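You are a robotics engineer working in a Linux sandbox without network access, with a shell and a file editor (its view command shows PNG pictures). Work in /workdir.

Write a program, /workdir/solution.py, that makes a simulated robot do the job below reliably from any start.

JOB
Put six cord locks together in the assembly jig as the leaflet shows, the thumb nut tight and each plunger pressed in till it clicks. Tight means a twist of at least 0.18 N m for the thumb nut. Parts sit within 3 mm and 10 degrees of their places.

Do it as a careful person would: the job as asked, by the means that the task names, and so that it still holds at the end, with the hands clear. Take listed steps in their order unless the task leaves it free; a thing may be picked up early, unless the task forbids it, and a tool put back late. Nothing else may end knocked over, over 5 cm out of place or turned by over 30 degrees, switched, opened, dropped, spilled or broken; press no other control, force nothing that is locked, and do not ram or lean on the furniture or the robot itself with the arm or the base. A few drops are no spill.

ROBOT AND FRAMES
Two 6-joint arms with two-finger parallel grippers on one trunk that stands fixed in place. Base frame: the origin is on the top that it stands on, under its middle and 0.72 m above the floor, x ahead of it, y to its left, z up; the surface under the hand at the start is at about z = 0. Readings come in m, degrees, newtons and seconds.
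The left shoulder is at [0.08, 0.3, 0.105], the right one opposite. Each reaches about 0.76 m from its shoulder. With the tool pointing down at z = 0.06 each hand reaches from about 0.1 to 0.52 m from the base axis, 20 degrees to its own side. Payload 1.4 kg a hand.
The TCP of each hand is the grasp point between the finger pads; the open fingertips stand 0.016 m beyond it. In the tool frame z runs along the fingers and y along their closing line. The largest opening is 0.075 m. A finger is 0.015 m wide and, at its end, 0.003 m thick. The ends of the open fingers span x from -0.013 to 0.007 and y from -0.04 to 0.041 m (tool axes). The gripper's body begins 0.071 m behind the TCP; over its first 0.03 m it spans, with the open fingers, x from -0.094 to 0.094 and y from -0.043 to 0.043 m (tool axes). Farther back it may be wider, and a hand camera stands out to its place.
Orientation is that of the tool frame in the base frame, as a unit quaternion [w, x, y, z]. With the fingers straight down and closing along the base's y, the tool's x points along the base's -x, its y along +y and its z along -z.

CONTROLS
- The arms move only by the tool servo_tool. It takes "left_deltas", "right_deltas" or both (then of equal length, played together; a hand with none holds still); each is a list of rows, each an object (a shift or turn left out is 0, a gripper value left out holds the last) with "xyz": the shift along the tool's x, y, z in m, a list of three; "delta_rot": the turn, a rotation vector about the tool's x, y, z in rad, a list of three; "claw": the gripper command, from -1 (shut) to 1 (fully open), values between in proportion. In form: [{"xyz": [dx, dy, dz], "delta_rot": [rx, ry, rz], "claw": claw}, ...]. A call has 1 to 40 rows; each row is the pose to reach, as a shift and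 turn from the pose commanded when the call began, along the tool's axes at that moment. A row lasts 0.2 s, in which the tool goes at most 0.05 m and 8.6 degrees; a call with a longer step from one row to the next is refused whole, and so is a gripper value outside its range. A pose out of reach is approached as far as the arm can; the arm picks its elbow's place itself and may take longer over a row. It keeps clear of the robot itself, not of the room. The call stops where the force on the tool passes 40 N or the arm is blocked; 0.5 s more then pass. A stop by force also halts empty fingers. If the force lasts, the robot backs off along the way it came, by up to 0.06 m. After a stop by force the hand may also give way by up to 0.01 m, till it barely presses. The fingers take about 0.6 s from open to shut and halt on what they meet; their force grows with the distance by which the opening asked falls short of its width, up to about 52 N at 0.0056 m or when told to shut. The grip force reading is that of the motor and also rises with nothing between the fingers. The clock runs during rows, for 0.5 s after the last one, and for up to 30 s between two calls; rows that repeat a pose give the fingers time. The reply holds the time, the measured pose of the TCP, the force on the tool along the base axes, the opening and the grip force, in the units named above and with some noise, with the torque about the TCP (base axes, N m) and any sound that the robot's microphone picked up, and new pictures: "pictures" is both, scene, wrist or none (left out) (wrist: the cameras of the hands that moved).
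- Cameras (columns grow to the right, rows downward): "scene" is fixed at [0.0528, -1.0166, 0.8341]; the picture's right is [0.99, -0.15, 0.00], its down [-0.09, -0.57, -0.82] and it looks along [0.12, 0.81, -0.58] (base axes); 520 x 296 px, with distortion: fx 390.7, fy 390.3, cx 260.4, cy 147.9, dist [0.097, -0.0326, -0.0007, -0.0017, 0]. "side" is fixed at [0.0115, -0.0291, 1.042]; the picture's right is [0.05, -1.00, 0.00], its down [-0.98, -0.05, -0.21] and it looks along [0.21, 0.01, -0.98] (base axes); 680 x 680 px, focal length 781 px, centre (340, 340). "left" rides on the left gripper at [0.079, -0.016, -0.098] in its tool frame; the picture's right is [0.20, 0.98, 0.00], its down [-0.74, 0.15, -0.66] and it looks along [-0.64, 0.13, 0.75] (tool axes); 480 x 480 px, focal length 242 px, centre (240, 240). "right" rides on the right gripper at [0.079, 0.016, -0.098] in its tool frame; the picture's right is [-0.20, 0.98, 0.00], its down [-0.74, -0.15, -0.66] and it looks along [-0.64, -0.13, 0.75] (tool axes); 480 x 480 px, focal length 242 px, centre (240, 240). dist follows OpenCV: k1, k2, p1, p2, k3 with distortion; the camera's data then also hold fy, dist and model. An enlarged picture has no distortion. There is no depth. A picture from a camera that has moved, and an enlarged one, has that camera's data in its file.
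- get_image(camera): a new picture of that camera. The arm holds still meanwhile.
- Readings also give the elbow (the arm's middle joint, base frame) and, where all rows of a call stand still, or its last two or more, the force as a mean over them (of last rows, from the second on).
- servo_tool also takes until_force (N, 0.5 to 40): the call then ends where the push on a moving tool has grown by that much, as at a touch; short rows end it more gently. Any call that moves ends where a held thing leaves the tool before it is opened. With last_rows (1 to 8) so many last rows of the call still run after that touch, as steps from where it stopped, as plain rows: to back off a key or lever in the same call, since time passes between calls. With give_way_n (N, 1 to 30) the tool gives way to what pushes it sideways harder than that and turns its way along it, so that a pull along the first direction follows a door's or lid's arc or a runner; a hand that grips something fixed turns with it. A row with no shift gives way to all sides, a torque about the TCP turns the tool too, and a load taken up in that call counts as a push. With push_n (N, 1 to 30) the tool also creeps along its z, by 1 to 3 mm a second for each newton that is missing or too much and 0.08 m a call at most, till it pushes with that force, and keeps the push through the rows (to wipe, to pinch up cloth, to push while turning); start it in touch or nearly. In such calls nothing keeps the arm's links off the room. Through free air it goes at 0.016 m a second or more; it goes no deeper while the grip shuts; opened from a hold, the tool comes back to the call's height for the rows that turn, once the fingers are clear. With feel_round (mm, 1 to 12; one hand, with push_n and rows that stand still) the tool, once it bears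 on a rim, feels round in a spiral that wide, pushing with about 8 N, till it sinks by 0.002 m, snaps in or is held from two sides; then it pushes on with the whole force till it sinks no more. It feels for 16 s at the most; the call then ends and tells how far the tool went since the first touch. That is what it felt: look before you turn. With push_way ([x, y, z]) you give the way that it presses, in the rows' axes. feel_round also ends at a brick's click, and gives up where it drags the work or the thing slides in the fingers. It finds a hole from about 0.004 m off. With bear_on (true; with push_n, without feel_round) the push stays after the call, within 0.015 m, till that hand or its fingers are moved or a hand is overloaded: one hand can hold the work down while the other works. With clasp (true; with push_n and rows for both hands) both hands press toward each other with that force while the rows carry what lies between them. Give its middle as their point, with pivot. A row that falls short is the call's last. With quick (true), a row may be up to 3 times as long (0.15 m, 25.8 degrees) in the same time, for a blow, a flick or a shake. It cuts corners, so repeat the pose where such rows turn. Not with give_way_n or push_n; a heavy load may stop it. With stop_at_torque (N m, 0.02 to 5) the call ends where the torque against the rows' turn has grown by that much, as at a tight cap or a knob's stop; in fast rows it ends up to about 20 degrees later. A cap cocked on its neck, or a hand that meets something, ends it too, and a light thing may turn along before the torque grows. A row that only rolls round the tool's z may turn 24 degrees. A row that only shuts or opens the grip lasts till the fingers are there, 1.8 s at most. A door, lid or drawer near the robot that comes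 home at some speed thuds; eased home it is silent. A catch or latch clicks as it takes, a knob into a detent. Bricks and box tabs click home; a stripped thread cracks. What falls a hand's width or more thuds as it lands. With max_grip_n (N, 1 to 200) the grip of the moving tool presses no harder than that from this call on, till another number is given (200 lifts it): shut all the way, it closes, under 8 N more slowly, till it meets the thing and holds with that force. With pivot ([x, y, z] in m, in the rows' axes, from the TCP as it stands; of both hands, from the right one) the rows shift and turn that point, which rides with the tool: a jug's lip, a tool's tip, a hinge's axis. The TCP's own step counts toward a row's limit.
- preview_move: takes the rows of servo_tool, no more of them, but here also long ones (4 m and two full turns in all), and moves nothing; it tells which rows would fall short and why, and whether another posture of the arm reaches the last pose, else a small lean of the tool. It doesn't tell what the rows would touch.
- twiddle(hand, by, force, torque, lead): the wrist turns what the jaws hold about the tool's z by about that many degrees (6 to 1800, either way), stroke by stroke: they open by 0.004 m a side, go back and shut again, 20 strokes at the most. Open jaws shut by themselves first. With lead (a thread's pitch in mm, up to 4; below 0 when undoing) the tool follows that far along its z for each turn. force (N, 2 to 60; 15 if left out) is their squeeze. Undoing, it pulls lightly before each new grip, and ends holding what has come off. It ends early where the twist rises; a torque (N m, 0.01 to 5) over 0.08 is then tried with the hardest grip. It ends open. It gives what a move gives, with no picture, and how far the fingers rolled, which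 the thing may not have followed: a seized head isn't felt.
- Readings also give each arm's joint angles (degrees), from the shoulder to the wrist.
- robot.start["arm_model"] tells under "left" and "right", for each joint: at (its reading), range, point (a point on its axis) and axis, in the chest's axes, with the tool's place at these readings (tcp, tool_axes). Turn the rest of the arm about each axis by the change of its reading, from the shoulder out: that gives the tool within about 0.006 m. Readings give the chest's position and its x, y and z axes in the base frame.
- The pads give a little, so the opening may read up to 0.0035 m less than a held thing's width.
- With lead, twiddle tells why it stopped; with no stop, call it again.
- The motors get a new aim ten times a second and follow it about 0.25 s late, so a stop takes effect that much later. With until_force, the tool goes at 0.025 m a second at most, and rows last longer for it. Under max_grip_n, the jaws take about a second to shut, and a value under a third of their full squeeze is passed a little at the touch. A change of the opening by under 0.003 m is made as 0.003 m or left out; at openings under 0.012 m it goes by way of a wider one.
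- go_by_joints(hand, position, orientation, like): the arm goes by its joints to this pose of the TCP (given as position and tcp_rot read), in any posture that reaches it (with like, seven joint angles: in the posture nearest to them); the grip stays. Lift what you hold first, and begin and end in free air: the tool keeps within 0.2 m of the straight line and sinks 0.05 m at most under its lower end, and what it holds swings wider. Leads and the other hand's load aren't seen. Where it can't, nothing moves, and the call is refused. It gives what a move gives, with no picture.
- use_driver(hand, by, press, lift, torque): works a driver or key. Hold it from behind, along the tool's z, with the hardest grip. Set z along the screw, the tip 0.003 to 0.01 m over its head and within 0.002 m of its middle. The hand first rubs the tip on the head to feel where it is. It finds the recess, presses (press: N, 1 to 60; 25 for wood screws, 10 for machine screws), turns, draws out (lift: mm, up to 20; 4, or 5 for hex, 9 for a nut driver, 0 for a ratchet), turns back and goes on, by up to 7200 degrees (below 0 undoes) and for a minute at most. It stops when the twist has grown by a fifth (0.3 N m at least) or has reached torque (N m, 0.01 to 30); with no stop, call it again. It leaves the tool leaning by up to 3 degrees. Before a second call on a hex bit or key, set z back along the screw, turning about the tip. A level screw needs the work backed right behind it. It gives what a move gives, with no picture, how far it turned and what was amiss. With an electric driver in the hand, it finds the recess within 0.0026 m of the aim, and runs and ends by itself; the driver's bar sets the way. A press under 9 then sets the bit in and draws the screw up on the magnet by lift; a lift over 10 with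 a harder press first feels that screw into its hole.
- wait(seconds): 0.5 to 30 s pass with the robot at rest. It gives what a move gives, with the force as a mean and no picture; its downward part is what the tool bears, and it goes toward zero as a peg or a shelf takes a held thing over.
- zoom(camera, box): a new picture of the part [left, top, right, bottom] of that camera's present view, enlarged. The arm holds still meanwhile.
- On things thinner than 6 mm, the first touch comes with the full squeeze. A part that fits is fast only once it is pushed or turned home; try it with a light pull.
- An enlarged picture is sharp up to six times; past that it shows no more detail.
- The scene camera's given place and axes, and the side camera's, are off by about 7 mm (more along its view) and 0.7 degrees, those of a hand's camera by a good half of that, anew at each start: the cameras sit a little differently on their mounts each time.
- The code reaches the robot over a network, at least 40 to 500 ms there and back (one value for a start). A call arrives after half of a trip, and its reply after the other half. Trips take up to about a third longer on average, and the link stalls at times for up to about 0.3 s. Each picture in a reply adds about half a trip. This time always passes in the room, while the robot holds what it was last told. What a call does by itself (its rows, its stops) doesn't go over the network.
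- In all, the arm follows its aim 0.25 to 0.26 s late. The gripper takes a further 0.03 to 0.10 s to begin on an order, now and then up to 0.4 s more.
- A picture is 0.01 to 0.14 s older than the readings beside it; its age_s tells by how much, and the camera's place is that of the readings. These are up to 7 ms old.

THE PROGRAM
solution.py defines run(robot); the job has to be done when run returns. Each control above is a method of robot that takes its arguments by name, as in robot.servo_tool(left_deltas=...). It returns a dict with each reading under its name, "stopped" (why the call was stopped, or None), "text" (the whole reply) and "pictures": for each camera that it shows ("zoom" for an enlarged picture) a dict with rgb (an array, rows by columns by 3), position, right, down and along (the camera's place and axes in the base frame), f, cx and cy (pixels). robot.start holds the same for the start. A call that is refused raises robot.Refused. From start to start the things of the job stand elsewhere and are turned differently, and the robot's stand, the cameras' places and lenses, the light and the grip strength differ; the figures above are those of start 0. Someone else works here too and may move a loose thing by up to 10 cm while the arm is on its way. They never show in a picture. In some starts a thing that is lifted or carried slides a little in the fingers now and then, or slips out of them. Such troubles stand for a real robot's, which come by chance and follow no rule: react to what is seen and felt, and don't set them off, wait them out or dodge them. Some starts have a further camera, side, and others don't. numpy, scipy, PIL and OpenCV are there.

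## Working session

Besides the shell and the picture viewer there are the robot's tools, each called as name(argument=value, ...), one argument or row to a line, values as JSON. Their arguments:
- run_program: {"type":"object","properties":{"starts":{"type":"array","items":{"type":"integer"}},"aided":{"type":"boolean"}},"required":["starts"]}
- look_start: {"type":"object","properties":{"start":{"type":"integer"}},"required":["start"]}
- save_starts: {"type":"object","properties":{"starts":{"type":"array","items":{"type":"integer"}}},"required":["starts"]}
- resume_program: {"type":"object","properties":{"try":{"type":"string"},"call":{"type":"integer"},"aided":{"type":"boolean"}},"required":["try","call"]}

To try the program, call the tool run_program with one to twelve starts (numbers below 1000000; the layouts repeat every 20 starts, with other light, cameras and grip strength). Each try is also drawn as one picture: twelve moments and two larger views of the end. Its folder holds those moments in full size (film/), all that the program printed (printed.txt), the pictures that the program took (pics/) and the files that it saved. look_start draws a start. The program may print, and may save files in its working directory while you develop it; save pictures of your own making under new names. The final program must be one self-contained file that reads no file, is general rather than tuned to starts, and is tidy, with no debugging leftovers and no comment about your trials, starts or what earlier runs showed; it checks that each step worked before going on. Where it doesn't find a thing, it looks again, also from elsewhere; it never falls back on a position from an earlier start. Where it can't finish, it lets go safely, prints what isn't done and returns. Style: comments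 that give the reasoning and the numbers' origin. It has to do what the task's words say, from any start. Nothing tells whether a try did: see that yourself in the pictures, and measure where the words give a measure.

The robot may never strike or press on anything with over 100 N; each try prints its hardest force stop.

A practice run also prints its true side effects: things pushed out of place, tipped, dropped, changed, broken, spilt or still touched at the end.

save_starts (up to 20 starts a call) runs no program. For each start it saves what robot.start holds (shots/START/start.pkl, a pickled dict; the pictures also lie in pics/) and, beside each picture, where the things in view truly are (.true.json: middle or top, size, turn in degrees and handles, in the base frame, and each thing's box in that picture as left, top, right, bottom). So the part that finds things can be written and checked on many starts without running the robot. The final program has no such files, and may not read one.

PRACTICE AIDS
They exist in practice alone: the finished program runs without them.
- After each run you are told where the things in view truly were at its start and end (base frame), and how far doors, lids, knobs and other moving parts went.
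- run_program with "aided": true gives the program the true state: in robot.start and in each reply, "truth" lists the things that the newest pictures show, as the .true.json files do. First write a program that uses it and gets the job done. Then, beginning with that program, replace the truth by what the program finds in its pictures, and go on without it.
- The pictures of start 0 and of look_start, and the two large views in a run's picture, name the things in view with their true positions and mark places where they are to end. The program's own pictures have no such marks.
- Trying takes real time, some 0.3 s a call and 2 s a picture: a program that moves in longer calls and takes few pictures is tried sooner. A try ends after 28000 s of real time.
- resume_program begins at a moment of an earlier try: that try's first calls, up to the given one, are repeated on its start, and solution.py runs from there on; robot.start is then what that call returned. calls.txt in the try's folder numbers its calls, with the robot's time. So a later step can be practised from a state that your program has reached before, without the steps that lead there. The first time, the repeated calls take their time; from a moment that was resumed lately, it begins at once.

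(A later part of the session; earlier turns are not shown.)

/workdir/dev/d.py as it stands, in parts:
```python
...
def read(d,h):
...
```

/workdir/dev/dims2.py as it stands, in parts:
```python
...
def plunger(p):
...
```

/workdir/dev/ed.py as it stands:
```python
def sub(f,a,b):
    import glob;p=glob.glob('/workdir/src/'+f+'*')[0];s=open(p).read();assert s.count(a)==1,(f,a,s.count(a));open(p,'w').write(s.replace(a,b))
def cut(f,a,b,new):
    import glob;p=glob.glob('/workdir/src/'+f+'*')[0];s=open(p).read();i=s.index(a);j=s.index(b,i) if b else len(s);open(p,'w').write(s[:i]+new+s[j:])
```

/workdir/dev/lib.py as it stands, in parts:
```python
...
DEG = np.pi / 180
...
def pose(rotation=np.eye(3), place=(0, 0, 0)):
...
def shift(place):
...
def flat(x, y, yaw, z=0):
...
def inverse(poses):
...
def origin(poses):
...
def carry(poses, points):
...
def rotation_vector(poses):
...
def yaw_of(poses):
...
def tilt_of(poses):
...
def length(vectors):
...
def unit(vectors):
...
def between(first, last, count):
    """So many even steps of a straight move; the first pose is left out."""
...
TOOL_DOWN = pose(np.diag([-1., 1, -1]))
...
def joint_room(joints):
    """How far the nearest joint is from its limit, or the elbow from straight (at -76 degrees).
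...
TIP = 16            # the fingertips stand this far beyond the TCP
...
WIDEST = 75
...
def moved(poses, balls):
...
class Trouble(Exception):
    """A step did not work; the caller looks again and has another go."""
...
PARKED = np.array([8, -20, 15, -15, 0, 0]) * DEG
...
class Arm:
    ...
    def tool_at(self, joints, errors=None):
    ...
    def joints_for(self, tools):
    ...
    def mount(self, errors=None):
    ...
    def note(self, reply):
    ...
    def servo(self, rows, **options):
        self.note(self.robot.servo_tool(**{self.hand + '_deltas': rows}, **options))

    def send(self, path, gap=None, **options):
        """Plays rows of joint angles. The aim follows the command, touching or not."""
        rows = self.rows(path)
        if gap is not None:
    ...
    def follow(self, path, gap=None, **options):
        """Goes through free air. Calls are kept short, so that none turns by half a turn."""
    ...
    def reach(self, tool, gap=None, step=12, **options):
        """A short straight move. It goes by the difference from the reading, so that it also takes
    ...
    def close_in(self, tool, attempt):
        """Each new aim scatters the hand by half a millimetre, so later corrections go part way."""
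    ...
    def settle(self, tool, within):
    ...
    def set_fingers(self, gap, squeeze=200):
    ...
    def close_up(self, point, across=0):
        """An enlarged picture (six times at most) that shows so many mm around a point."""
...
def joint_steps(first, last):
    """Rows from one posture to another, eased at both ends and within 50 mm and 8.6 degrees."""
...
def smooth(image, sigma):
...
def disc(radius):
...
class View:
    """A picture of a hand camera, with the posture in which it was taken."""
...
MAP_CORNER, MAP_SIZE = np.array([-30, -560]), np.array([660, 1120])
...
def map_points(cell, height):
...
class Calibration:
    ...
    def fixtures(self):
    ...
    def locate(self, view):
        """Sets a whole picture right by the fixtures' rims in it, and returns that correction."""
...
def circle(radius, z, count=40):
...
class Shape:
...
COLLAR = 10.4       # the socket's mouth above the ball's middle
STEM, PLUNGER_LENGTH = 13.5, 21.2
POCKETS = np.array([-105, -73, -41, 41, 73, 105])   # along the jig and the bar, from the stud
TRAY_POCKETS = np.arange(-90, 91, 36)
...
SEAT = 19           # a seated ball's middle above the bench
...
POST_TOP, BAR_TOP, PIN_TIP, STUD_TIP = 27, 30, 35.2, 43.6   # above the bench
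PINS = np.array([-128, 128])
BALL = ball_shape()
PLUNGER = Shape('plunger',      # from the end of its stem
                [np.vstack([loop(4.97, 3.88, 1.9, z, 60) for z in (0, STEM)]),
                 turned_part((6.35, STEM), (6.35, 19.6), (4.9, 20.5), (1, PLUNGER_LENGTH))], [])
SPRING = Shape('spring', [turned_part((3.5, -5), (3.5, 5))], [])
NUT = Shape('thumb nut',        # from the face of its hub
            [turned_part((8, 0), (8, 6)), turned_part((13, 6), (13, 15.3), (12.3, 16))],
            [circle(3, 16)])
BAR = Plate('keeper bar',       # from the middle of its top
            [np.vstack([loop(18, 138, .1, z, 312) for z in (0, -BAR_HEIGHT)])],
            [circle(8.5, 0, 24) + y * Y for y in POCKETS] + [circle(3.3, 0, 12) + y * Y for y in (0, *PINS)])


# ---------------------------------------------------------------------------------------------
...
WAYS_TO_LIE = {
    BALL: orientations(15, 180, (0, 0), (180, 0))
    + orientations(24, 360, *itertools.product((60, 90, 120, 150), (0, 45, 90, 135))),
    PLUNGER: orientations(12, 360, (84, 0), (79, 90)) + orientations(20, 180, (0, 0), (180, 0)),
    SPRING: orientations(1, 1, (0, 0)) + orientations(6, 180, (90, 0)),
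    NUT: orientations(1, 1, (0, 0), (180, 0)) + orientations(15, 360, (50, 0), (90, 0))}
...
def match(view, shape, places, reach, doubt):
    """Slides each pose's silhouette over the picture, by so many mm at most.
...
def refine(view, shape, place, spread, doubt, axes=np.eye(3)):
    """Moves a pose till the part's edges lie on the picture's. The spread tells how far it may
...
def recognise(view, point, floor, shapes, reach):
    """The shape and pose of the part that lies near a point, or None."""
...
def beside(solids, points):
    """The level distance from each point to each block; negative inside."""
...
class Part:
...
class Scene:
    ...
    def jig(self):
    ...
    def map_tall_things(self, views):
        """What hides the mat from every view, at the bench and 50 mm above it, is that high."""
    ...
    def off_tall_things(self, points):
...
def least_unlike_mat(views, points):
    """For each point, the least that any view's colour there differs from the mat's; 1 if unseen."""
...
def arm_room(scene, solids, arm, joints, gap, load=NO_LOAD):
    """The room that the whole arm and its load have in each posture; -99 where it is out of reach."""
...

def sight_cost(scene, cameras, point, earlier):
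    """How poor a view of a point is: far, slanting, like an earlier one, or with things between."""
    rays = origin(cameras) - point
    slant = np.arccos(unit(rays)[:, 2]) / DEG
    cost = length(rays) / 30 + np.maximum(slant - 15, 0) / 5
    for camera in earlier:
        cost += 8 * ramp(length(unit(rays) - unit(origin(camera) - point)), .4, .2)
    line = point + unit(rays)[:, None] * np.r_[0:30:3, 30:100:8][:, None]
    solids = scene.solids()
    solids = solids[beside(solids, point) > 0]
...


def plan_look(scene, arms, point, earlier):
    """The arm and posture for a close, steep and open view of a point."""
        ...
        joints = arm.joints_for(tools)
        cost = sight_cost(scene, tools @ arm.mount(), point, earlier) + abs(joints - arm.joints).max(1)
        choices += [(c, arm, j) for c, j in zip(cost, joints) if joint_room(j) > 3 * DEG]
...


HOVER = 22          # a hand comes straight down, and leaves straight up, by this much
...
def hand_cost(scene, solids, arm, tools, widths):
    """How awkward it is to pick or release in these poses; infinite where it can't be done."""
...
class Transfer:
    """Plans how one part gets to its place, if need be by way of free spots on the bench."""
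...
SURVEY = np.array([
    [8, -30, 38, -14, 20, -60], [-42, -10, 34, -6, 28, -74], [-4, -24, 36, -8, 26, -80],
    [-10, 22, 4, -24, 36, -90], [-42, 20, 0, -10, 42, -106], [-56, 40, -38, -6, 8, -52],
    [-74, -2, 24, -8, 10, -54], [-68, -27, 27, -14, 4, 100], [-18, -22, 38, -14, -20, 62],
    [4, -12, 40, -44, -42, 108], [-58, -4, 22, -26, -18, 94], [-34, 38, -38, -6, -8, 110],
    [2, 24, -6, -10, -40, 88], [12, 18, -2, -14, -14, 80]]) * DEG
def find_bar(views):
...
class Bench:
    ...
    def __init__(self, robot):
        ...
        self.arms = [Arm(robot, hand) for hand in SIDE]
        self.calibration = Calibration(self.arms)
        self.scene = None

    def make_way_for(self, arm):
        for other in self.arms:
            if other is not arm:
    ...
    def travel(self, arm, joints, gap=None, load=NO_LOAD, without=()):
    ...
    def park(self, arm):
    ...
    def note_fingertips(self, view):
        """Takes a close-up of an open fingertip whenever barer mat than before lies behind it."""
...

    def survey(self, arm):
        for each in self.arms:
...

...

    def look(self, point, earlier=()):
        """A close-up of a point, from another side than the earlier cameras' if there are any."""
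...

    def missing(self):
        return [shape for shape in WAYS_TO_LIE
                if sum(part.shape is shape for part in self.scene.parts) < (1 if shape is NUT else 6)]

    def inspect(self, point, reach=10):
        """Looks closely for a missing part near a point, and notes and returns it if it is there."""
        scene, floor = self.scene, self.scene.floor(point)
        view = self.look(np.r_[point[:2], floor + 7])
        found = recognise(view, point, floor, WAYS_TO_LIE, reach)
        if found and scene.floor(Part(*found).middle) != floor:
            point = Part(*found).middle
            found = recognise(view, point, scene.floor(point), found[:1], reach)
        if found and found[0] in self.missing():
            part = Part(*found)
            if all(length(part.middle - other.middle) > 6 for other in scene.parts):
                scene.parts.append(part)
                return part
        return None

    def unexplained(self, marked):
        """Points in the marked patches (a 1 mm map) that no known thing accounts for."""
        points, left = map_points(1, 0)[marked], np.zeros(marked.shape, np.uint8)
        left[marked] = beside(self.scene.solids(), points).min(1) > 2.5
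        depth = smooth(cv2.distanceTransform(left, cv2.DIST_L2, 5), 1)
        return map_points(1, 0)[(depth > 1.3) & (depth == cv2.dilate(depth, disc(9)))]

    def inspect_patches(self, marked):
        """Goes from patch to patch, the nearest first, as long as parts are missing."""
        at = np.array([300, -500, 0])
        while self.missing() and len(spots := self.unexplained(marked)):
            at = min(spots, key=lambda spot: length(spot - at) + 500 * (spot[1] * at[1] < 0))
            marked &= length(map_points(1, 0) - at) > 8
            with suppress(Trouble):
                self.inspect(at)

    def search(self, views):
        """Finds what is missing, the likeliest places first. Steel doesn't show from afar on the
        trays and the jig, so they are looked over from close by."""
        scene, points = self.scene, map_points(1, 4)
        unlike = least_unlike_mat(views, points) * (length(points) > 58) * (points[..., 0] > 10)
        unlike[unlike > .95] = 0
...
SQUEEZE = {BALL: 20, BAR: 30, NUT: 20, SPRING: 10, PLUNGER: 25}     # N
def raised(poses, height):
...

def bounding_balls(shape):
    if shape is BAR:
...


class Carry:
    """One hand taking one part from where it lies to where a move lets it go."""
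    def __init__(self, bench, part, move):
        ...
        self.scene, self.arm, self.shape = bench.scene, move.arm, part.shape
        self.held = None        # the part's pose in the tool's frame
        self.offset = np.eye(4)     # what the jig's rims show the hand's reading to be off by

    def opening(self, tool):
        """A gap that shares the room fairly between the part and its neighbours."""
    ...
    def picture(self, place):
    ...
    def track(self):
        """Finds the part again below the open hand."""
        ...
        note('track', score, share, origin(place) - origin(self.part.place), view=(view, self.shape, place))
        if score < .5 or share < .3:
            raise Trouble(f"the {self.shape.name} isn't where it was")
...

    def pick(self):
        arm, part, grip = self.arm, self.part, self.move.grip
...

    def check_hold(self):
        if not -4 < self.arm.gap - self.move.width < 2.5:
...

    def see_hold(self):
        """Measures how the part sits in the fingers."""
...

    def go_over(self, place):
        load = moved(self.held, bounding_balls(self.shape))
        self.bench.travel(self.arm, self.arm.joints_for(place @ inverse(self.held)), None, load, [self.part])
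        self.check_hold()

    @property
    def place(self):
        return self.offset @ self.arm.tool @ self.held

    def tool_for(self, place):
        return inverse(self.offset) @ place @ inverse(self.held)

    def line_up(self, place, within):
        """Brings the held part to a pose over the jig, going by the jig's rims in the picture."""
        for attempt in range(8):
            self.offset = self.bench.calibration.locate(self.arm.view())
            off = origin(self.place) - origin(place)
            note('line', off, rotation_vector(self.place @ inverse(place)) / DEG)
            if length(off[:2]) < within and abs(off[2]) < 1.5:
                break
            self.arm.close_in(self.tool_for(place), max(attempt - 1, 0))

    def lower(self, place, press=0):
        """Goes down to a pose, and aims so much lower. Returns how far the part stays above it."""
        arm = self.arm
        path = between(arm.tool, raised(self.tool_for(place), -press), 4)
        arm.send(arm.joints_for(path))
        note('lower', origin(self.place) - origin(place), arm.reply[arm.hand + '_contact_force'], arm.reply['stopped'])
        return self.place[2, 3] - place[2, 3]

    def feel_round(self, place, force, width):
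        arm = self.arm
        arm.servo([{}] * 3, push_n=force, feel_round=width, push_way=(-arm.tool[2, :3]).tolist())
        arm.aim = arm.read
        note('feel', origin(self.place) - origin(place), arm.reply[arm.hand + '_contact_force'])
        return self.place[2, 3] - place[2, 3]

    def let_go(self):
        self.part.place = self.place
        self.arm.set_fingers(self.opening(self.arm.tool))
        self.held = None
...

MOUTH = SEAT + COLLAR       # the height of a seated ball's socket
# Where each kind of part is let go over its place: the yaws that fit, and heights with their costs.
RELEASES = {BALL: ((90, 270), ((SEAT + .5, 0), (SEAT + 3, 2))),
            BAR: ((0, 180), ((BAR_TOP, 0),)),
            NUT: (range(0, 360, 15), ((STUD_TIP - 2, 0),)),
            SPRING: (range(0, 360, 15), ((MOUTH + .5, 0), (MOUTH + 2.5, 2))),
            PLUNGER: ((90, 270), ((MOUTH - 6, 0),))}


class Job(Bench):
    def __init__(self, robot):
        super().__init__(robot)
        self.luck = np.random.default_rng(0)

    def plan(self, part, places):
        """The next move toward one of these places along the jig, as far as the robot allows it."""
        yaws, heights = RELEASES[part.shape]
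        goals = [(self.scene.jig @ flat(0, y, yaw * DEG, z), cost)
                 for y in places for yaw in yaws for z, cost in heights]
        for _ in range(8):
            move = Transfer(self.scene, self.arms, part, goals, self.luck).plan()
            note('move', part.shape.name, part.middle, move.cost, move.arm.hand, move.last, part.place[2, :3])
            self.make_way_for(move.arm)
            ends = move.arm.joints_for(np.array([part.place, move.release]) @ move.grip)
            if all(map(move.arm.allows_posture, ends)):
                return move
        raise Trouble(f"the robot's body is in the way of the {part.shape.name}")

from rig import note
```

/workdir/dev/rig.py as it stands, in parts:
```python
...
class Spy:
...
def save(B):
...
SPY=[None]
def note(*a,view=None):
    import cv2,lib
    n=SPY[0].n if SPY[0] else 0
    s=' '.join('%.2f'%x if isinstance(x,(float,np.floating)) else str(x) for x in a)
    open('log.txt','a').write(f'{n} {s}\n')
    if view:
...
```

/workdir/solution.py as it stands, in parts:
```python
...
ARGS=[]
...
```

```bash
cd /workdir && cat > /tmp/e.py <<'EOF'
import sys; sys.path.insert(0,'dev')
from ed import sub,cut
sub('d_',"""        self.note(self.robot.servo_tool(**{self.hand + '_deltas': rows}, **options))
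""","""        try:
            self.note(self.robot.servo_tool(**{self.hand + '_deltas': rows}, **options))
        except self.robot.Refused as refusal:
            raise Trouble(f'a move was refused: {refusal}') from refusal
""")
sub('g_',"""SPRING = Shape(""","""HEAD = Shape("plunger's head", PLUNGER.hulls[1:], [])
SPRING = Shape(""")

# ---- bench
sub('k_',"""        self.scene = None

    def make_way_for""","""        self.scene = None
        self.stains = np.zeros(MAP_SIZE[::-1], bool)    # patches that turned out to be no part

    def make_way_for""")
cut('k_',"    def survey(self, arm):","    def look(",'''    def survey(self):
        views = []
        for arm in self.arms:
            self.make_way_for(None)
            for joints in SURVEY * arm.mirror:
                arm.follow(joint_steps(arm.joints, joints), WIDEST, pictures='wrist')
                views.append(View(arm, arm.reply['pictures'][arm.hand]))
                if self.scene is None:
                    self.note_fingertips(views[-1])
            arm.follow(joint_steps(arm.joints, PARKED * arm.mirror))
        return views

    def get_bearings(self):
        self.calibration = Calibration(self.arms)
        views = self.calibration.views = self.survey()
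        self.calibration.fit()
        scene = Scene(self.calibration.fixtures)
        scene.parts.append(Part(BAR, find_bar(views)))
        scene.map_tall_things(views)
        self.scene = scene
        self.search(views, origin(self.arms[1].tool))

''')
sub('k_',"""        self.calibration = Calibration(self.arms)
        self.scene = None
""","""        self.calibration = self.scene = None
""")
cut('k_',"    def missing(self):",None,'''    def missing(self):
        return [shape for shape, places in PLACES.items()
                if sum(part.shape is shape for part in self.scene.parts) < len(places)]

    def inspect(self, point, reach=12):
        """Looks closely for a missing part near a point, notes it, and tells whether it was there."""
        scene, floor = self.scene, self.scene.floor(point)
        try:
            view = self.look(np.r_[point[:2], floor + 7])
        except Trouble:
            return False
        found = recognise(view, point, floor, WAYS_TO_LIE, reach)
        if found and scene.floor(Part(*found).middle) != floor:
            point = Part(*found).middle
            found = recognise(view, point, scene.floor(point), found[:1], reach)
        note('inspect', point, floor, found and (found[0].name, Part(*found).middle, tilt_of(found[1]) // DEG), view=(view, *(found or (None, None))))
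        if found and found[0] in self.missing():
            part = Part(*found)
            if all(length((part.middle - other.middle)[:2]) > 6
                   for other in scene.parts if other.shape is part.shape):
                scene.parts.append(part)
                return True
        return False

    def inspect_all(self, spots):
        for spot in spots:
            if self.missing():
                self.inspect(spot)

    def unexplained(self, marked):
        """Points in the marked patches (a 1 mm map) that no known thing accounts for."""
        points, left = map_points(1, 0)[marked], np.zeros(marked.shape, np.uint8)
        left[marked] = beside(self.scene.solids(), points).min(1) > 2.5
        depth = smooth(cv2.distanceTransform(left, cv2.DIST_L2, 5), 1)
        return map_points(1, 0)[(depth > 1.3) & (depth == cv2.dilate(depth, disc(9)))]

    def inspect_patches(self, marked, at):
        """Goes from patch to patch, one arm's side first, as long as parts are missing."""
        marked = marked & ~self.stains
        while self.missing() and len(spots := self.unexplained(marked)):
            at = min(spots, key=lambda spot: length(spot - at) + 300 * (spot[1] * at[1] < 0))
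            apart = length(map_points(1, 0) - at)
            marked &= apart > 8
            if not self.inspect(at, 10):
                self.stains |= apart < 10

    def search(self, views, near):
        """Finds what is missing, the likeliest places first. Steel doesn't show from afar on the
        trays and the jig, or right beside them, so they are looked over from close by."""
        scene, points = self.scene, map_points(1, 4)
        unlike = least_unlike_mat(views, points) * (length(points) > 58) * (points[..., 0] > 10)
        scene.parts = [part for part in scene.parts if part.fitted or part.shape is BAR
                       or unlike[length(points - part.middle * [1, 1, 0]) < 6].max(initial=0) > .06]
        if BAR in self.missing():
            scene.parts.append(Part(BAR, find_bar(views)))
        unlike[unlike > .95] = 0
        aside = scene.off_tall_things(points)
        self.inspect_patches((unlike > .085) & (aside > 20), near)
        self.inspect_all(carry(scene.fixtures['ball tray'], np.outer(TRAY_POCKETS, Y)))
        self.inspect_all(carry(scene.jig, [[0, -150, 0], [0, 150, 0]]))
        self.inspect_patches((unlike > .07) & (aside > 3), near)
        spots = map_points(20, 0).reshape(-1, 3)
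        spots = spots[beside(scene.solids([p for p in scene.parts if p.shape is not BAR]), spots).min(1) < 12]
        self.inspect_all(sorted(spots, key=lambda spot: length(spot - near)))

    def find_again(self, part):
        """Looks for a part that was set down or lost: where it should be, then everywhere."""
        self.scene.parts.remove(part)
        if part.shape is BAR or not self.inspect(part.middle, 14):
            self.search(self.survey(), part.middle)
        if part.shape not in self.missing():
            self.scene.parts[-1].failures = part.failures
''')
sub('g_',"""            [circle(8.5, 0, 24) + y * Y for y in POCKETS] + [circle(3.3, 0, 12) + y * Y for y in (0, *PINS)])""",
"""            [circle(8.5, 0, 24) + y * Y for y in POCKETS] + [circle(3.3, 0, 12) + y * Y for y in (0, *PINS)])
# The leaflet's order, and where along the jig the parts of each kind go.
PLACES = {BALL: POCKETS, BAR: [0], NUT: [0], SPRING: POCKETS, PLUNGER: POCKETS}""")

# ---- hands
cut('l_',"    def pick(self):","    def check_hold",'''    def home_in(self, height, within):
        """Backlash swallows part of a small move, so the hand looks again after each."""
        for _ in range(4):
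            self.track()
            tool = raised(self.part.place @ self.move.grip, height)
            if length((origin(tool) - origin(self.arm.tool))[:2]) < within:
                break
            self.arm.reach(tool)

    def pick(self):
        arm, part, grip = self.arm, self.part, self.move.grip
        self.bench.travel(arm, arm.joints_for(raised(part.place @ grip, HOVER)), self.opening(part.place @ grip))
        self.home_in(HOVER - 4, 1.2)
        arm.reach(raised(part.place @ grip, 2.5), step=8)
        arm.settle(part.place @ grip, .8)
        self.home_in(0, 1.2)
        note('down', origin(arm.tool) - origin(part.place @ grip))
        held = inverse(arm.tool) @ part.place
        arm.set_fingers(0, SQUEEZE[self.shape])
        self.held = shift(Y * (inverse(grip) - held)[1, 3]) @ held      # the fingers centre it
        self.check_hold()
        self.picked_at = arm.tool
        arm.reach(raised(arm.tool, HOVER))
        self.see_hold()

''')
sub('l_',"""        self.held = None        # the part's pose in the tool's frame
""","""        self.held = None        # the part's pose in the tool's frame
        self.picked_at = None
""")
sub('l_',"if score < .5 or share < .3:","if score < .42 or share < .3:")
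cut('l_',"    def go_over(self, place):",None,'''    def go_over(self, place):
        load = moved(self.held, bounding_balls(self.shape))
        self.bench.travel(self.arm, self.arm.joints_for(place @ inverse(self.held)), None, load, [self.part])
        self.check_hold()

    def go_beside(self, place):
        """Stops short of the jig, where no dark ball lies behind the part in the picture."""
        stops = shift(np.outer([-45, 45, 0], self.scene.jig[:3, 0])) @ place
        joints = self.arm.joints_for(stops @ inverse(self.held))
        room = arm_room(self.scene, self.scene.solids([self.part]), self.arm, joints, self.arm.gap)
        self.go_over(stops[np.argmax(room.round())])

    @property
    def place(self):
        return self.offset @ self.arm.tool @ self.held

    def tool_for(self, place):
        return inverse(self.offset) @ place @ inverse(self.held)

    def line_up(self, place):
        """Brings the held part to a pose over the jig, going by the jig's rims in the picture."""
        for attempt in range(7):
            self.arm.close_in(self.tool_for(place), max(attempt - 1, 0))
            self.offset = self.bench.calibration.locate(self.arm.view())
            off = origin(self.place) - origin(place)
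            note('line', off, rotation_vector(self.place @ inverse(place)) / DEG)
            if length(off[:2]) < .6 and abs(off[2]) < 2:
                break
        self.check_hold()

    def lower(self, place, press):
        """Goes down to a pose, and aims so much lower. Many small steps shake a part off a rim.
        Returns how far the part stays above that pose."""
        arm = self.arm
        arm.send(arm.joints_for(between(arm.tool, raised(self.tool_for(place), -press), 10)))
        note('lower', origin(self.place) - origin(place), arm.reply[arm.hand + '_contact_force'], arm.reply['stopped'])
        return self.place[2, 3] - place[2, 3]

    def feel_round(self, place):
        arm = self.arm
        arm.servo([{}] * 3, push_n=8, feel_round=2, push_way=(-arm.tool[2, :3]).tolist())
        arm.aim = arm.read
        note('feel', origin(self.place) - origin(place), arm.reply['text'].split('chest axes')[-1].replace('\\n', '|'))
        return self.place[2, 3] - place[2, 3]

    def insert(self, depth, slack):
        """Takes the part from just over its hole down to its release, which lies so deep in it.
        It is in if it stays no more than the slack too high."""
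        goal = self.move.release
        for attempt in range(4):
            self.line_up(raised(goal, depth + 3))
            if self.lower(goal, 1.5) < slack or (attempt > 1 and self.feel_round(goal) < slack):
                return
            self.arm.reach(raised(self.arm.tool, HOVER))
            self.see_hold()
        raise Trouble(f"the {self.shape.name} doesn't go in")

    def let_go(self):
        self.part.place, self.held = self.place, None
        self.arm.set_fingers(max(self.opening(self.arm.tool), self.arm.gap + 4))
        self.arm.reach(raised(self.arm.tool, HOVER))

    def set_down(self):
        tool = self.move.release @ self.move.grip
        self.go_over(raised(tool @ self.held, HOVER))
        self.see_hold()
        tool = raised(tool, max(.3 - carry(tool @ self.held, self.shape.points)[:, 2].min(), 0))
        self.arm.reach(raised(tool, 2.5), step=8)
        self.arm.settle(tool, .8)
        self.let_go()

    def give_up(self):
        """Frees the hand. What it has lifted and still holds goes back to where it came from."""
        if self.held is None:
            self.arm.reach(raised(self.arm.tool, HOVER))
            return
        if self.picked_at is not None and self.arm.gap > 3:
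            with suppress(Trouble):
                self.arm.reach(raised(self.arm.tool, HOVER))
                self.go_over(raised(self.picked_at, HOVER) @ self.held)
                self.arm.reach(raised(self.picked_at, 2), step=4)
        self.let_go()
''')
cut('m_',"MOUTH = SEAT",None,'''MOUTH = SEAT + COLLAR       # the height of a seated ball's socket
LATCHED = 21.7              # of a clicked plunger's lower end; on its spring it stands 2 mm higher
KNURL = 38                  # fingertips at this height hold the nut all its way down the stud
# Where each kind of part is let go over its place: the yaws that fit, and heights with their costs.
RELEASES = {BALL: ((90, 270), ((SEAT + .5, 0), (SEAT + 3, 2))),
            BAR: ((0, 180), ((BAR_TOP, 0),)),
            NUT: (range(0, 360, 15), ((STUD_TIP - 7, 0),)),
            SPRING: (range(0, 360, 15), ((MOUTH + .5, 0), (MOUTH + 2.5, 2))),
            PLUNGER: ((90, 270), ((MOUTH - 6, 0),))}
PATIENCE = 30       # so many things may go wrong in one step of the leaflet


class Job(Bench):
    def __init__(self, robot):
        super().__init__(robot)
        self.luck = np.random.default_rng(0)
        self.vacant = {shape: list(places) for shape, places in PLACES.items()}
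        self.unfastened = []    # parts that are in place, but not yet tight or clicked in

    def do(self):
        self.persist(lambda: self.scene is None, self.get_bearings, 3)
        for shape, fit, fasten in ((BALL, self.seat_ball, None),
                                   (BAR, self.lay_bar, None),
                                   (NUT, self.start_nut, self.screw_down),
                                   (SPRING, self.drop_spring, None),
                                   (PLUNGER, self.set_plunger, self.press_in)):
            def step():
                if self.unfastened:
                    fasten(self.unfastened[0])
                    self.unfastened.clear()
                elif (part := self.bring(shape, fit)) and fasten:
                    self.unfastened.append(part)
                note('CHECKPOINT', self)

            self.persist(lambda: self.vacant[shape] or self.unfastened, step, PATIENCE)

    @staticmethod
    def persist(needed, step, patience):
        while needed():
            try:
                step()
            except Trouble as trouble:
                note('TROUBLE', trouble)
                patience -= 1
                if not patience:
                    raise
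                print(f'Having another go: {trouble}.')

    def left_to_do(self):
        return ([f"the {part.shape.name} isn't fastened" for part in self.unfastened]
                + [f'{len(places)} x {shape.name} not fitted' for shape, places in self.vacant.items() if places])

    # -- getting parts to the jig --

    def next_part(self, shape):
        if shape in self.missing() and not self.loose(shape):
            self.stains[:] = False
            self.search(self.survey(), origin(self.scene.jig))
        if not self.loose(shape):
            raise Trouble(f"no {shape.name} is to be found")
        return min(self.loose(shape), key=lambda part: 1000 * (part.failures // 2)
                   + min(length(part.middle - origin(arm.tool)) for arm in self.arms))

    def loose(self, shape):
        return [part for part in self.scene.parts if part.shape is shape and not part.fitted]

    def plan(self, part):
        """The next move toward the nearest vacant place; after failures others count too."""
        jig, (yaws, heights) = self.scene.jig, RELEASES[part.shape]
        strays = [other.middle for other in self.scene.parts if not other.fitted and other is not part]
        places = sorted(self.vacant[part.shape], key=lambda y: length(carry(jig, y * Y)[0] - part.middle)
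                        + 1000 * any(length((carry(jig, y * Y)[0] - stray)[:2]) < 18 for stray in strays))
        goals = [(jig @ flat(0, y, yaw * DEG, z), cost)
                 for y in places[:1 + int(part.failures)] for yaw in yaws for z, cost in heights]
        for _ in range(8):
            move = Transfer(self.scene, self.arms, part, goals, self.luck).plan()
            note('move', part.shape.name, part.middle, move.cost, move.arm.hand, move.last, part.place[2, :3])
            self.make_way_for(move.arm)
            ends = move.arm.joints_for(np.array([part.place, move.release]) @ move.grip)
            if all(map(move.arm.allows_posture, ends)):
                return move
        raise Trouble(f"the robot's body is in the way of the {part.shape.name}")

    def bring(self, shape, fit):
        """Makes one move with one part. Returns the part if that has put it in its place."""
        part, hand = self.next_part(shape), None
        try:
            hand = Carry(self, part, self.plan(part))
            hand.pick()
            if hand.move.last:
                fit(hand)
            else:
                hand.set_down()
        except Trouble:
            part.failures += 1
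            if hand:
                with suppress(Trouble):
                    hand.give_up()
                self.find_again(part)
            raise
        if not hand.move.last:
            part.failures += .25    # so that a part isn't handed round for ever
            self.find_again(part)
            if part.failures > 5:
                raise Trouble(f"the {shape.name} won't stay as it is set down")
            return None
        part.fitted = True
        self.vacant[shape].remove(round((inverse(self.scene.jig) @ hand.move.release)[1, 3]))
        return part

    def jig_view(self, arm, point):
        """A close-up of a point on the jig, set right by the jig's rims."""
        correction = self.calibration.locate(arm.view())
        view = arm.close_up(point, 42)
        view.camera = correction @ view.camera
        return view

    def measure(self, arm, shape, place):
        """How far a part in the jig is from a pose (a vector), and how far turned. The jig holds it
        sideways, so what the picture leaves open is put down to its height."""
        view = self.jig_view(arm, carry(place, shape.middle)[0])
        found = match(view, shape, [place], 5, .3)[0][1]
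        share, found = refine(view, shape, found, [10, 10, 20] if shape is BALL else [.01] * 3, .3)
        note('measure', share, origin(found) - origin(place), rotation_vector(found @ inverse(place)) / DEG, view=(view, shape, found))
        if share < .4:
            raise Trouble(f"the {shape.name} isn't to be seen in its place")
        return origin(found) - origin(place), length(rotation_vector(found @ inverse(place)))

    # -- the leaflet's steps --

    def seat_ball(self, hand):
        goal = hand.move.release
        hand.go_over(raised(goal, HOVER))
        hand.see_hold()
        hand.insert(6, 3)
        hand.let_go()
        seated = at_height(goal, SEAT)
        off, turned = self.measure(hand.arm, BALL, seated)
        if length(off) > 2.5 or turned > 9 * DEG:
            raise Trouble("the ball doesn't sit right")
        hand.part.place = seated

    def lay_bar(self, hand):
        goal = hand.move.release
        hand.go_over(raised(goal, 30))
        hand.see_hold()
        hand.insert(16, 2)
        hand.let_go()
        view = hand.arm.view()
        self.calibration.locate(view)
        share, found = refine(view, BAR, goal, [2, 2, 2], 1)
        note('bar', share, carry(found - goal, np.outer(PINS, Y)).ravel(), view=(view, BAR, found))
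        if share < .4 or length(carry(found - goal, np.outer(PINS, Y))).max() > 4:
            raise Trouble("the keeper bar isn't down on its pins")
        hand.part.place = goal

    def start_nut(self, hand):
        hand.go_over(raised(hand.move.release, HOVER))
        hand.see_hold()
        hand.insert(7, 3)
        hand.let_go()
        hand.part.place = hand.move.release

    def drop_spring(self, hand):
        goal = hand.move.release
        hand.go_over(raised(goal, HOVER))
        hand.see_hold()
        hand.insert(4.5, 2.2)
        hand.let_go()
        view = self.jig_view(self.look(origin(goal), steep=True).arm, origin(goal))
        note('socket', view=(view, BALL, self.scene.jig @ flat(0, (inverse(self.scene.jig) @ goal)[1, 3], 90 * DEG, SEAT)))
        hand.part.place = at_height(goal, SEAT)

    def set_plunger(self, hand):
        goal = hand.move.release
        hand.go_beside(raised(goal, HOVER))
        hand.see_hold()
        hand.go_over(raised(goal, HOVER))
        hand.insert(6, 3)
        hand.let_go()
        if length(self.measure(hand.arm, HEAD, goal)[0]) > 4:
            raise Trouble("the plunger isn't in its socket")
        hand.part.place = goal

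    def stroke(self, arm, nut):
        """Postures round the stud, clockwise from above, as far as the wrist and the room allow."""
        joints = arm.joints_for(self.scene.jig @ flat(0, 0, np.arange(0, 360, 7.5) * DEG, KNURL + TIP) @ TOOL_DOWN)
        joints = joints[np.argsort(-joints[:, 5])]
        room = arm_room(self.scene, self.scene.solids([nut]), arm, joints, 36)
        blocked = (joint_room(joints) < 5 * DEG) | (room < 12)
        return max(np.split(joints, np.flatnonzero(blocked)), key=len)[1:]

    def screw_down(self, nut):
        """Runs the nut down with a light grip, which slips once it seats, and then tightens it."""
        arm = max(self.arms, key=lambda arm: len(self.stroke(arm, nut)) - length(origin(arm.tool) - nut.middle) / 50)
        stroke = self.stroke(arm, nut)

        def grip_anew(squeeze):
            arm.set_fingers(36)
            arm.follow(stroke[abs(stroke[:, 5] - arm.joints[5]).argmin()::-1])
            arm.settle(arm.tool_at(stroke[0]), .8)
            arm.set_fingers(0, squeeze)
            if not 22 < arm.gap < 28:
                raise Trouble("the thumb nut isn't on its stud")

        def runs_freely():
            grip_anew(10)
            for piece in np.array_split(stroke[1:], 2):
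                arm.send(piece, stop_at_torque=.12)
                note('stroke', arm.reply[arm.hand + '_wrist_torque'][2], arm.reply['stopped'])
                if arm.reply['stopped']:
                    return False
            return True

        def tightens():
            """The reading holds up to 0.12 N m of the joint's friction, so 0.38 leaves a margin over 0.18."""
            grip_anew(45)
            twists = []
            for joints in np.linspace(stroke[0], stroke[8], 25)[1:]:
                arm.send(joints[None])
                twists.append(arm.reply[arm.hand + '_wrist_torque'][2])
                note('tight', arm.joints[5] / DEG, twists[-1])
                if sum(twists[-2:]) / 2 > .38:
                    return True
            return False

        self.travel(arm, arm.joints_for(raised(arm.tool_at(stroke[0]), HOVER)), 36, without=[nut])
        arm.reach(arm.tool_at(stroke[0]))
        try:
            if not any(not runs_freely() and tightens() for _ in range(16)):
                raise Trouble("the thumb nut doesn't get tight")
        finally:
            arm.set_fingers(36)
            arm.reach(raised(arm.tool, HOVER))
        nut.place = at_height(nut.place, BAR_TOP)
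        if self.measure(arm, NUT, nut.place)[0][2] > 3:
            raise Trouble("the thumb nut isn't down on the bar")

    def press_in(self, plunger):
        """Presses on a plunger with the shut fingertips, a little harder each time, till it clicks."""
        top = carry(plunger.place, PLUNGER_LENGTH * Z)[0]
        tools = flat(*top[:2], yaw_of(self.scene.jig) + np.array([90, 270]) * DEG, top[2] + TIP) @ TOOL_DOWN
        solids = self.scene.solids([plunger])
        _, arm, tool = min(((cost + abs(arm.joints_for(tool) - arm.joints).max(), arm, tool) for arm in self.arms
                            for tool, cost in zip(tools, hand_cost(self.scene, solids, arm, tools, np.zeros(2)))
                            if np.isfinite(cost)), key=lambda choice: choice[0])
        self.travel(arm, arm.joints_for(raised(tool, 12)))
        arm.set_fingers(0, 20)
        tool = inverse(self.calibration.locate(arm.view())) @ tool
        arm.settle(raised(tool, 4), 1)
        clicked = False
        for depth in range(3, 22, 2):
            # Under load the wrist gives way toward the camera, so the aim leans the other way.
            arm.send(arm.joints_for(tool @ shift([-.4 * depth, 0, depth]))[None])
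            clicked = re.search('heard:.*(snap|click)', arm.reply['text'])
            note('press', depth, (inverse(tool) @ arm.tool)[:3, 3], arm.reply[arm.hand + '_contact_force'], bool(clicked))
            if clicked or arm.reply['stopped']:
                break
        arm.reach(raised(tool, 12), 30)
        self.measure(arm, HEAD, at_height(plunger.place, LATCHED))
        if not clicked:
            raise Trouble("the plunger hasn't clicked")


def run(robot):
    job = Job(robot)
    try:
        job.do()
        print('All six cord locks are put together.')
    except Trouble as trouble:
        print(f"Stopped: {trouble}. Not done: {', '.join(job.left_to_do())}.")
    for arm in job.arms:
        with suppress(Trouble):
            job.park(arm)
''')
sub('l_','''def bounding_balls''','''def at_height(place, height):
    return raised(place, height - place[2, 3])


def bounding_balls''')
# steep looks
cut('k_',"    def look(","    def missing",'''    def look(self, point, steep=False):
        """A close-up of a point; a steep one sees the bottom of a socket."""
        for arm in self.arms:
            camera = arm.tool @ arm.mount()
            x, y, z = carry(inverse(camera), point)[0]
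            in_picture = abs(x) < .8 * z and -.8 * z < y < -.28 * z     # clear above the fingers
            if in_picture and sight_cost(self.scene, camera[None], point, steep)[0] < 10:
                return arm.close_up(point, 46)
        arm, joints = plan_look(self.scene, self.arms, point, steep)
        self.travel(arm, joints, WIDEST)
        return arm.close_up(point, 46)

''')
cut('j_',"def sight_cost","    line = point",'''def sight_cost(scene, cameras, point, steep):
    """How poor a view of a point is: far, slanting, or with things between."""
    rays = origin(cameras) - point
    slant = np.arccos(unit(rays)[:, 2]) / DEG
    cost = length(rays) / 30 + np.maximum(slant - 15, 0) / 5 + steep * slant / 3
''')
sub('j_',"def plan_look(scene, arms, point, earlier):","def plan_look(scene, arms, point, steep):")
sub('j_',"point, earlier) + abs(","point, steep) + abs(")
s=open('dev/rig.py').read()
s=s.replace("    n=SPY[0].n if SPY[0] else 0\n","    n=SPY[0].n if SPY[0] else 0\n    if a[0]=='CHECKPOINT': save(a[1]);a=('ck','%.0f'%time.process_time())\n")
open('dev/rig.py','w').write(s)
EOF
python3 /tmp/e.py
cat > exp/full.py <<'EOF'
from rig import *
import resource
def run(robot):
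    t0=time.time()
    if ARGS:
        B=load(robot,ARGS[0],int(ARGS[1]));lib.Job,J=(lambda r:B),lib.Job;do=B.do
        def do2(): lib.Job=J;del B.do;do()
        B.do=do2
    try: lib.run(B.robot if ARGS else Spy(robot))
    finally: print('real %.0f cpu %.0f MB %d'%(time.time()-t0,time.process_time(),resource.getrusage(0).ru_maxrss/1000))
EOF
python3 build.py exp/full.py; python3 -c "import sys; sys.path.insert(0,'dev'); import lib"; python3 -m pyflakes dev/lib.py 2>&1 | head
```

```text
python3.13: No module named pyflakes
```

run_program(
  starts=[201,202],
  aided=true,
)

```text
start 201: the program ran to its end; ended at 1484 s after 901 calls; force stops 0; side effects: none; picture: runs/028_start201/film.png
truly, at the start (base frame, m): keeper bar middle [0.389, 0.211, 0.006], turned -93.0 degrees; cord lock ball middle [0.259, 0.164, 0.01], turned 113.0 degrees; small spring middle [0.34, 0.144, 0.005], turned 58.0 degrees; cord lock ball middle [0.229, 0.436, 0.01], turned -37.0 degrees; cord lock ball middle [0.419, -0.084, 0.01], turned 97.0 degrees; cord lock ball middle [0.201, 0.306, 0.01], turned -63.0 degrees; cord lock ball middle [0.414, 0.012, 0.01], turned -132.0 degrees; small spring middle [0.447, 0.176, 0.005], turned 165.0 degrees; cord lock ball middle [0.409, -0.031, 0.01], turned -67.0 degrees; thumb nut middle [0.232, -0.116, 0.008], turned -80.0 degrees; loose plunger middle [0.317, -0.202, 0.006], turned 110.0 degrees; loose plunger middle [0.44, -0.144, 0.006], turned 19.0 degrees; loose plunger middle [0.129, 0.041, 0.006], turned -63.0 degrees; loose plunger middle [0.306, 0.084, 0.006], turned -178.0 degrees; loose plunger middle [0.449, -0.211, 0.006], turned -87.0 degrees; loose plunger middle [0.152, -0.141, 0.006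], turned 11.0 degrees
truly, at the end (base frame, m): keeper bar middle [0.389, 0.211, 0.006], turned -93.0 degrees; cord lock ball middle [0.22, 0.177, 0.019], turned 89.0 degrees; cord lock ball middle [0.22, 0.114, 0.019], turned -90.0 degrees; cord lock ball middle [0.419, -0.084, 0.01], turned 97.0 degrees; small spring middle [0.134, 0.082, 0.005], turned -177.0 degrees; cord lock ball middle [0.22, 0.146, 0.019], turned -90.0 degrees; small spring middle [0.105, -0.171, 0.005], turned -156.0 degrees; cord lock ball middle [0.22, 0.0, 0.019], turned -91.0 degrees; cord lock ball middle [0.22, 0.031, 0.019], turned -91.0 degrees; small spring middle [0.445, -0.051, 0.005], turned 141.0 degrees; thumb nut middle [0.232, -0.116, 0.008], turned -80.0 degrees; loose plunger middle [0.317, -0.202, 0.006], turned 110.0 degrees; loose plunger middle [0.44, -0.144, 0.006], turned 19.0 degrees; loose plunger middle [0.129, 0.041, 0.006], turned -63.0 degrees; loose plunger middle [0.306, 0.084, 0.006], turned -178.0 degrees; loose plunger middle [0.449, -0.211, 0.006], turned -87.0 degrees
Having another go: the fingers don't have the ball.
Having another go: the fingers don't have the ball.
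Having another go: the fingers don't have the ball.
Having another go: the fingers don't have the ball.
Having another go: the fingers don't have the ball.
Having another go: the fingers don't have the ball.
Having another go: the fingers don't have the ball.
Having another go: the fingers don't have the ball.
Having another go: the fingers don't have the ball.
Having another go: the fingers don't have the ball.
Having another go: the fingers don't have the ball.
Having another go: the fingers don't have the ball.
Having another go: the fingers don't have the ball.
Having another go: the fingers don't have the ball.
Having another go: the fingers don't have the ball.
Having another go: the fingers don't have the ball.
Having another go: the fingers don't have the ball.
Having another go: the fingers don't have the ball.
Having another go: the fingers don't have the ball.
Having another go: the fingers don't have the ball.
Having another go: the fingers don't have the ball.
Having another go: the fingers don't have the ball.
Having another go: the fingers don't have the ball.
Having another go: the fingers don't have the ball.
Having another go: the fingers don't have the ball.
Having another go: the fingers don't have the ball.
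Having another go: the fingers don't have the ball.
Having another go: the fingers don't have the ball.
Having another go: the fingers don't have the ball.
Stopped: the fingers don't have the ball. Not done: 1 x ball not fitted, 1 x keeper bar not fitted, 1 x thumb nut not fitted, 6 x spring not fitted, 6 x plunger not fitted.
real 1075 cpu 201 MB 441

start 202: the program ran to its end; ended at 11375 s after 6990 calls; force stops 1, the hardest at 40 N; side effects: none; picture: runs/028_start202/film.png
truly, at the start (base frame, m): keeper bar middle [0.462, 0.114, 0.006], turned -96.0 degrees; cord lock ball middle [0.331, 0.308, 0.01], turned -6.0 degrees; small spring middle [0.499, -0.184, 0.005], turned 24.0 degrees; cord lock ball middle [0.419, 0.317, 0.01], turned -26.0 degrees; cord lock ball middle [0.225, 0.009, 0.01], turned -60.0 degrees; cord lock ball middle [0.312, -0.071, 0.01], turned -101.0 degrees; small spring middle [0.208, -0.094, 0.005], turned -77.0 degrees; cord lock ball middle [0.177, 0.234, 0.01], turned -104.0 degrees; small spring middle [0.479, -0.088, 0.005], turned 140.0 degrees; cord lock ball middle [0.22, 0.128, 0.01], turned -86.0 degrees; small spring middle [0.433, -0.046, 0.005], turned 15.0 degrees; thumb nut middle [0.129, -0.107, 0.008], turned 111.0 degrees; loose plunger middle [0.335, 0.027, 0.006], turned 1.0 degrees; loose plunger middle [0.259, -0.225, 0.006], turned 145.0 degrees; loose plunger middle [0.127, -0.168, 0.006], turned -128.0 degrees; loose plunger middle [0.212, -0.032, 0.006], turned -7.0 degrees
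truly, at the end (base frame, m): keeper bar middle [0.462, 0.114, 0.006], turned -96.0 degrees; cord lock ball middle [0.331, 0.308, 0.01], turned -6.0 degrees; small spring middle [0.499, -0.184, 0.005], turned 24.0 degrees; cord lock ball middle [0.334, 0.284, 0.009], turned -45.0 degrees; cord lock ball middle [0.23, 0.027, 0.011], turned 13.0 degrees; cord lock ball middle [0.309, -0.079, 0.011], turned -103.0 degrees; small spring middle [0.208, -0.094, 0.005], turned -77.0 degrees; cord lock ball middle [0.113, 0.256, 0.01], turned 23.0 degrees; small spring middle [0.479, -0.088, 0.005], turned 140.0 degrees; cord lock ball middle [0.226, 0.13, 0.009], turned -29.0 degrees; small spring middle [0.433, -0.046, 0.005], turned 15.0 degrees; thumb nut middle [0.129, -0.107, 0.008], turned 111.0 degrees; loose plunger middle [0.335, 0.027, 0.006], turned 1.0 degrees; loose plunger middle [0.259, -0.225, 0.006], turned 145.0 degrees; loose plunger middle [0.212, -0.032, 0.006], turned -7.0 degrees; loose plunger middle [0.459, -0.131, 0.006], turned 45.0 degrees
Having another go: the left arm didn't arrive: stopped in row 3 (left hand): the arm was blocked; the commanded pose is now the measured one.
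Having another go: the fingers don't have the ball.
Having another go: the fingers don't have the ball.
Having another go: the ball isn't where it was.
Having another go: the ball isn't where it was.
Having another go: the ball isn't to be seen in its place.
Having another go: the ball isn't where it was.
Having another go: the fingers don't have the ball.
Having another go: the ball isn't where it was.
Having another go: the fingers don't have the ball.
Having another go: the fingers don't have the ball.
Having another go: the ball isn't where it was.
Having another go: the left arm didn't arrive: stopped in row 2 (left hand): the held thing left the tool; the commanded pose is now the measured one.
Having another go: the left arm didn't arrive: stopped in row 2 (left hand): the held thing left the tool; the commanded pose is now the measured one.
Having another go: the left arm didn't arrive: None.
Having another go: the left arm didn't arrive: stopped in row 2 (left hand): the held thing left the tool; the commanded pose is now the measured one.
Having another go: the ball isn't where it was.
Having another go: the fingers don't have the ball.
Having another go: the ball isn't where it was.
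Having another go: no hand can get at the ball.
Having another go: the ball isn't where it was.
Having another go: the fingers don't have the ball.
Having another go: the ball isn't where it was.
Having another go: the fingers don't have the ball.
Having another go: the left arm didn't arrive: stopped in row 2 (left hand): the held thing left the tool; the commanded pose is now the measured one.
Having another go: the left arm didn't arrive: stopped in row 2 (left hand): the held thing left the tool; the commanded pose is now the measured one.
Having another go: the fingers don't have the ball.
Having another go: the ball isn't where it was.
Having another go: the ball isn't where it was.
Stopped: no hand can get at the ball. Not done: 6 x ball not fitted, 1 x keeper bar not fitted, 1 x thumb nut not fitted, 6 x spring not fitted, 6 x plunger not fitted.
real 7647 cpu 1096 MB 408
```

```bash
cd /workdir; grep -n -m3 -B8 TROUBLE runs/028_start201/log.txt | cut -c1-170 | head -24; echo; grep -c inspect runs/028_start202/log.txt; awk '/ move /{f=1} f' runs/028_start202/log.txt | grep -v "inspect.*None" | head -50 | cut -c1-170
```

```text
182-405 measure 0.94 [-0.42 -0.18  0.68] [-0.68  0.02 -2.  ]
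183-405 ck 112
184-405 move ball [391.5  -27.55  10.2 ] 4.05 right True [-0.  0.  1.]
185-408 track 0.81 0.83 [-1.27 -0.47 -0.04]
186-410 track 0.82 0.84 [-0.26  0.35  0.02]
187-414 track 0.80 0.89 [ 0.22 -0.04  0.  ]
188-414 down [0.44 0.18 0.05]
189-419 inspect [390.94 -27.74  11.38] 0.00 ('ball', array([389.94, -27.47,  10.2 ]), np.float64(0.0))
190:419 TROUBLE the fingers don't have the ball
191-419 move ball [389.94 -27.47  10.2 ] 5.18 right True [0. 0. 1.]
192-421 track 0.86 0.86 [ 1.69 -1.62 -0.07]
193-423 track 0.80 0.90 [-0.16 -0.21 -0.02]
194-427 track 0.76 0.90 [-0.63 -0.12 -0.02]
195-429 track 0.79 0.90 [0.29 1.09 0.09]
196-431 track 0.76 0.96 [-0.29 -0.38 -0.03]
197-431 down [1.04 0.51 0.86]
198-436 inspect [391.85 -28.42   9.73] 0.00 ('ball', array([389.66, -27.22,  10.2 ]), np.float64(0.0))
199:436 TROUBLE the fingers don't have the ball
200-436 move ball [399.58 -82.68  10.2 ] 3.84 right True [-0.  0.  1.]
201-438 track 0.83 0.84 [1.38 0.61 0.08]
202-440 track 0.81 0.82 [-0.58 -0.09 -0.02]
203-444 track 0.82 0.86 [0.37 0.   0.01]
204-444 down [-0.35 -0.22 -0.06]
205-449 inspect [401.3  -81.25  10.69] 0.00 ('ball', array([399.83, -80.31,  10.2 ]), np.float64(0.0))

2891
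882 move ball [165.86 241.3   10.2 ] 3.01 left True [ 0.16 -0.1   0.98]
889 inspect [165.86 241.3   10.2 ] 0.00 ('ball', array([166.26, 241.97,  10.2 ]), np.float64(0.0))
889 TROUBLE the left arm didn't arrive: stopped in row 3 (left hand): the arm was blocked; the commanded pose is now the measured one
889 move ball [166.26 241.97  10.2 ] 11.37 left True [ 0. -0.  1.]
894 track 0.71 0.37 [ 1.48 -1.79  0.05]
897 track 0.72 0.32 [ 0.25 -0.89  0.02]
900 track 0.72 0.36 [ 0.15  0.53 -0.01]
905 track 0.68 0.33 [-0.32 -0.1   0.  ]
905 down [ 0.09 -0.05 -0.42]
912 inspect [168.2  239.81  10.07] 0.00 ('ball', array([165.81, 240.06,  10.2 ]), np.float64(0.0))
912 TROUBLE the fingers don't have the ball
912 move ball [216.36 137.21  10.2 ] 4.16 left True [ 0. -0.  1.]
914 track 0.71 0.38 [-3.12  0.28 -0.02]
916 track 0.72 0.41 [ 0.19  1.42 -0.09]
918 track 0.71 0.37 [ 0.06 -0.07  0.01]
922 track 0.67 0.39 [-0.95  0.63 -0.07]
924 track 0.66 0.38 [ 0.35 -0.29  0.03]
924 down [-0.67  0.34  0.33]
964 inspect [209.  98.   0.] 0.00 ('ball', array([211.25,  96.65,  10.2 ]), np.float64(0.0))
1072 inspect [290. 120.   0.] 0.00 ('spring', array([295.37, 120.9 ,   5.  ]), np.float64(0.0))
1102 inspect [230.  20.   0.] 0.00 ('ball', array([220.65,  17.83,  10.2 ]), np.float64(0.0))
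1151 inspect [330.  40.   0.] 0.00 ('plunger', array([332.05,  38.59,   6.05]), np.float64(83.0))
1279 inspect [321.06 319.95  10.2 ] 0.00 ('ball', array([314.77, 321.79,  26.2 ]), np.float64(0.0))
1305 inspect [330. 320.   0.] 16.00 ('plunger', array([322.93, 321.58,  26.6 ]), np.float64(179.0))
1613 TROUBLE the fingers don't have the ball
1613 move ball [315.54 323.44  26.2 ] 4.66 left True [-0.  0.  1.]
1617 track 0.65 0.33 [-4.97  0.95 -0.34]
1619 track 0.62 0.29 [-0.85  0.36 -0.06]
1622 inspect [321.38 319.67  10.2 ] 0.00 ('ball', array([315.59, 322.46,  26.2 ]), np.float64(0.0))
1622 TROUBLE the ball isn't where it was
1622 move ball [315.59 322.46  26.2 ] 4.57 left True [ 0. -0.  1.]
1624 track 0.67 0.30 [-5.1   0.96 -0.33]
1627 inspect [321.54 320.87  10.2 ] 0.00 ('ball', array([315.72, 320.58,  26.2 ]), np.float64(0.0))
1627 TROUBLE the ball isn't where it was
1627 move ball [407.71 330.55  10.2 ] 4.53 left True [-0. -0.  1.]
1629 track 0.87 0.75 [2.8  3.9  0.13]
1631 track 0.87 0.78 [-0.5  -0.11 -0.03]
1636 track 0.83 0.80 [ 1.13 -0.18  0.09]
1638 track 0.84 0.78 [-0.32 -1.83  0.03]
1640 track 0.84 0.79 [ 0.03 -0.12  0.01]
1640 down [-0.3   0.26  0.09]
1643 hold 17.30 0.66 [-0.87  0.59 -0.09] [ 0.51 10.64 -0.72]
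1646 hold 17.30 0.67 [-0.26  0.01  0.02] [-0.11 -2.34  0.1 ]
1648 line [-1.53  4.05 -0.26] [ 0.11  0.15 -0.3 ]
1650 line [-0.21 -3.94 -0.77] [0.05 0.26 0.31]
1652 line [ 0.14  0.17 -0.23] [ 0.09 -0.11  0.12]
1653 lower [-0.33  0.43 -1.48] [-0.9, -0.1, 1.4] None
1657 measure 0.07 [5.13 0.74 3.86] [-7.69  3.95 -6.75]
1717 inspect [330. 300.   0.] 16.00 ('ball', array([322.82, 295.11,  26.2 ]), np.float64(168.0))
1720 inspect [330. 320.   0.] 16.00 ('plunger', array([323.39, 320.63,  26.6 ]), np.float64(0.0))
```

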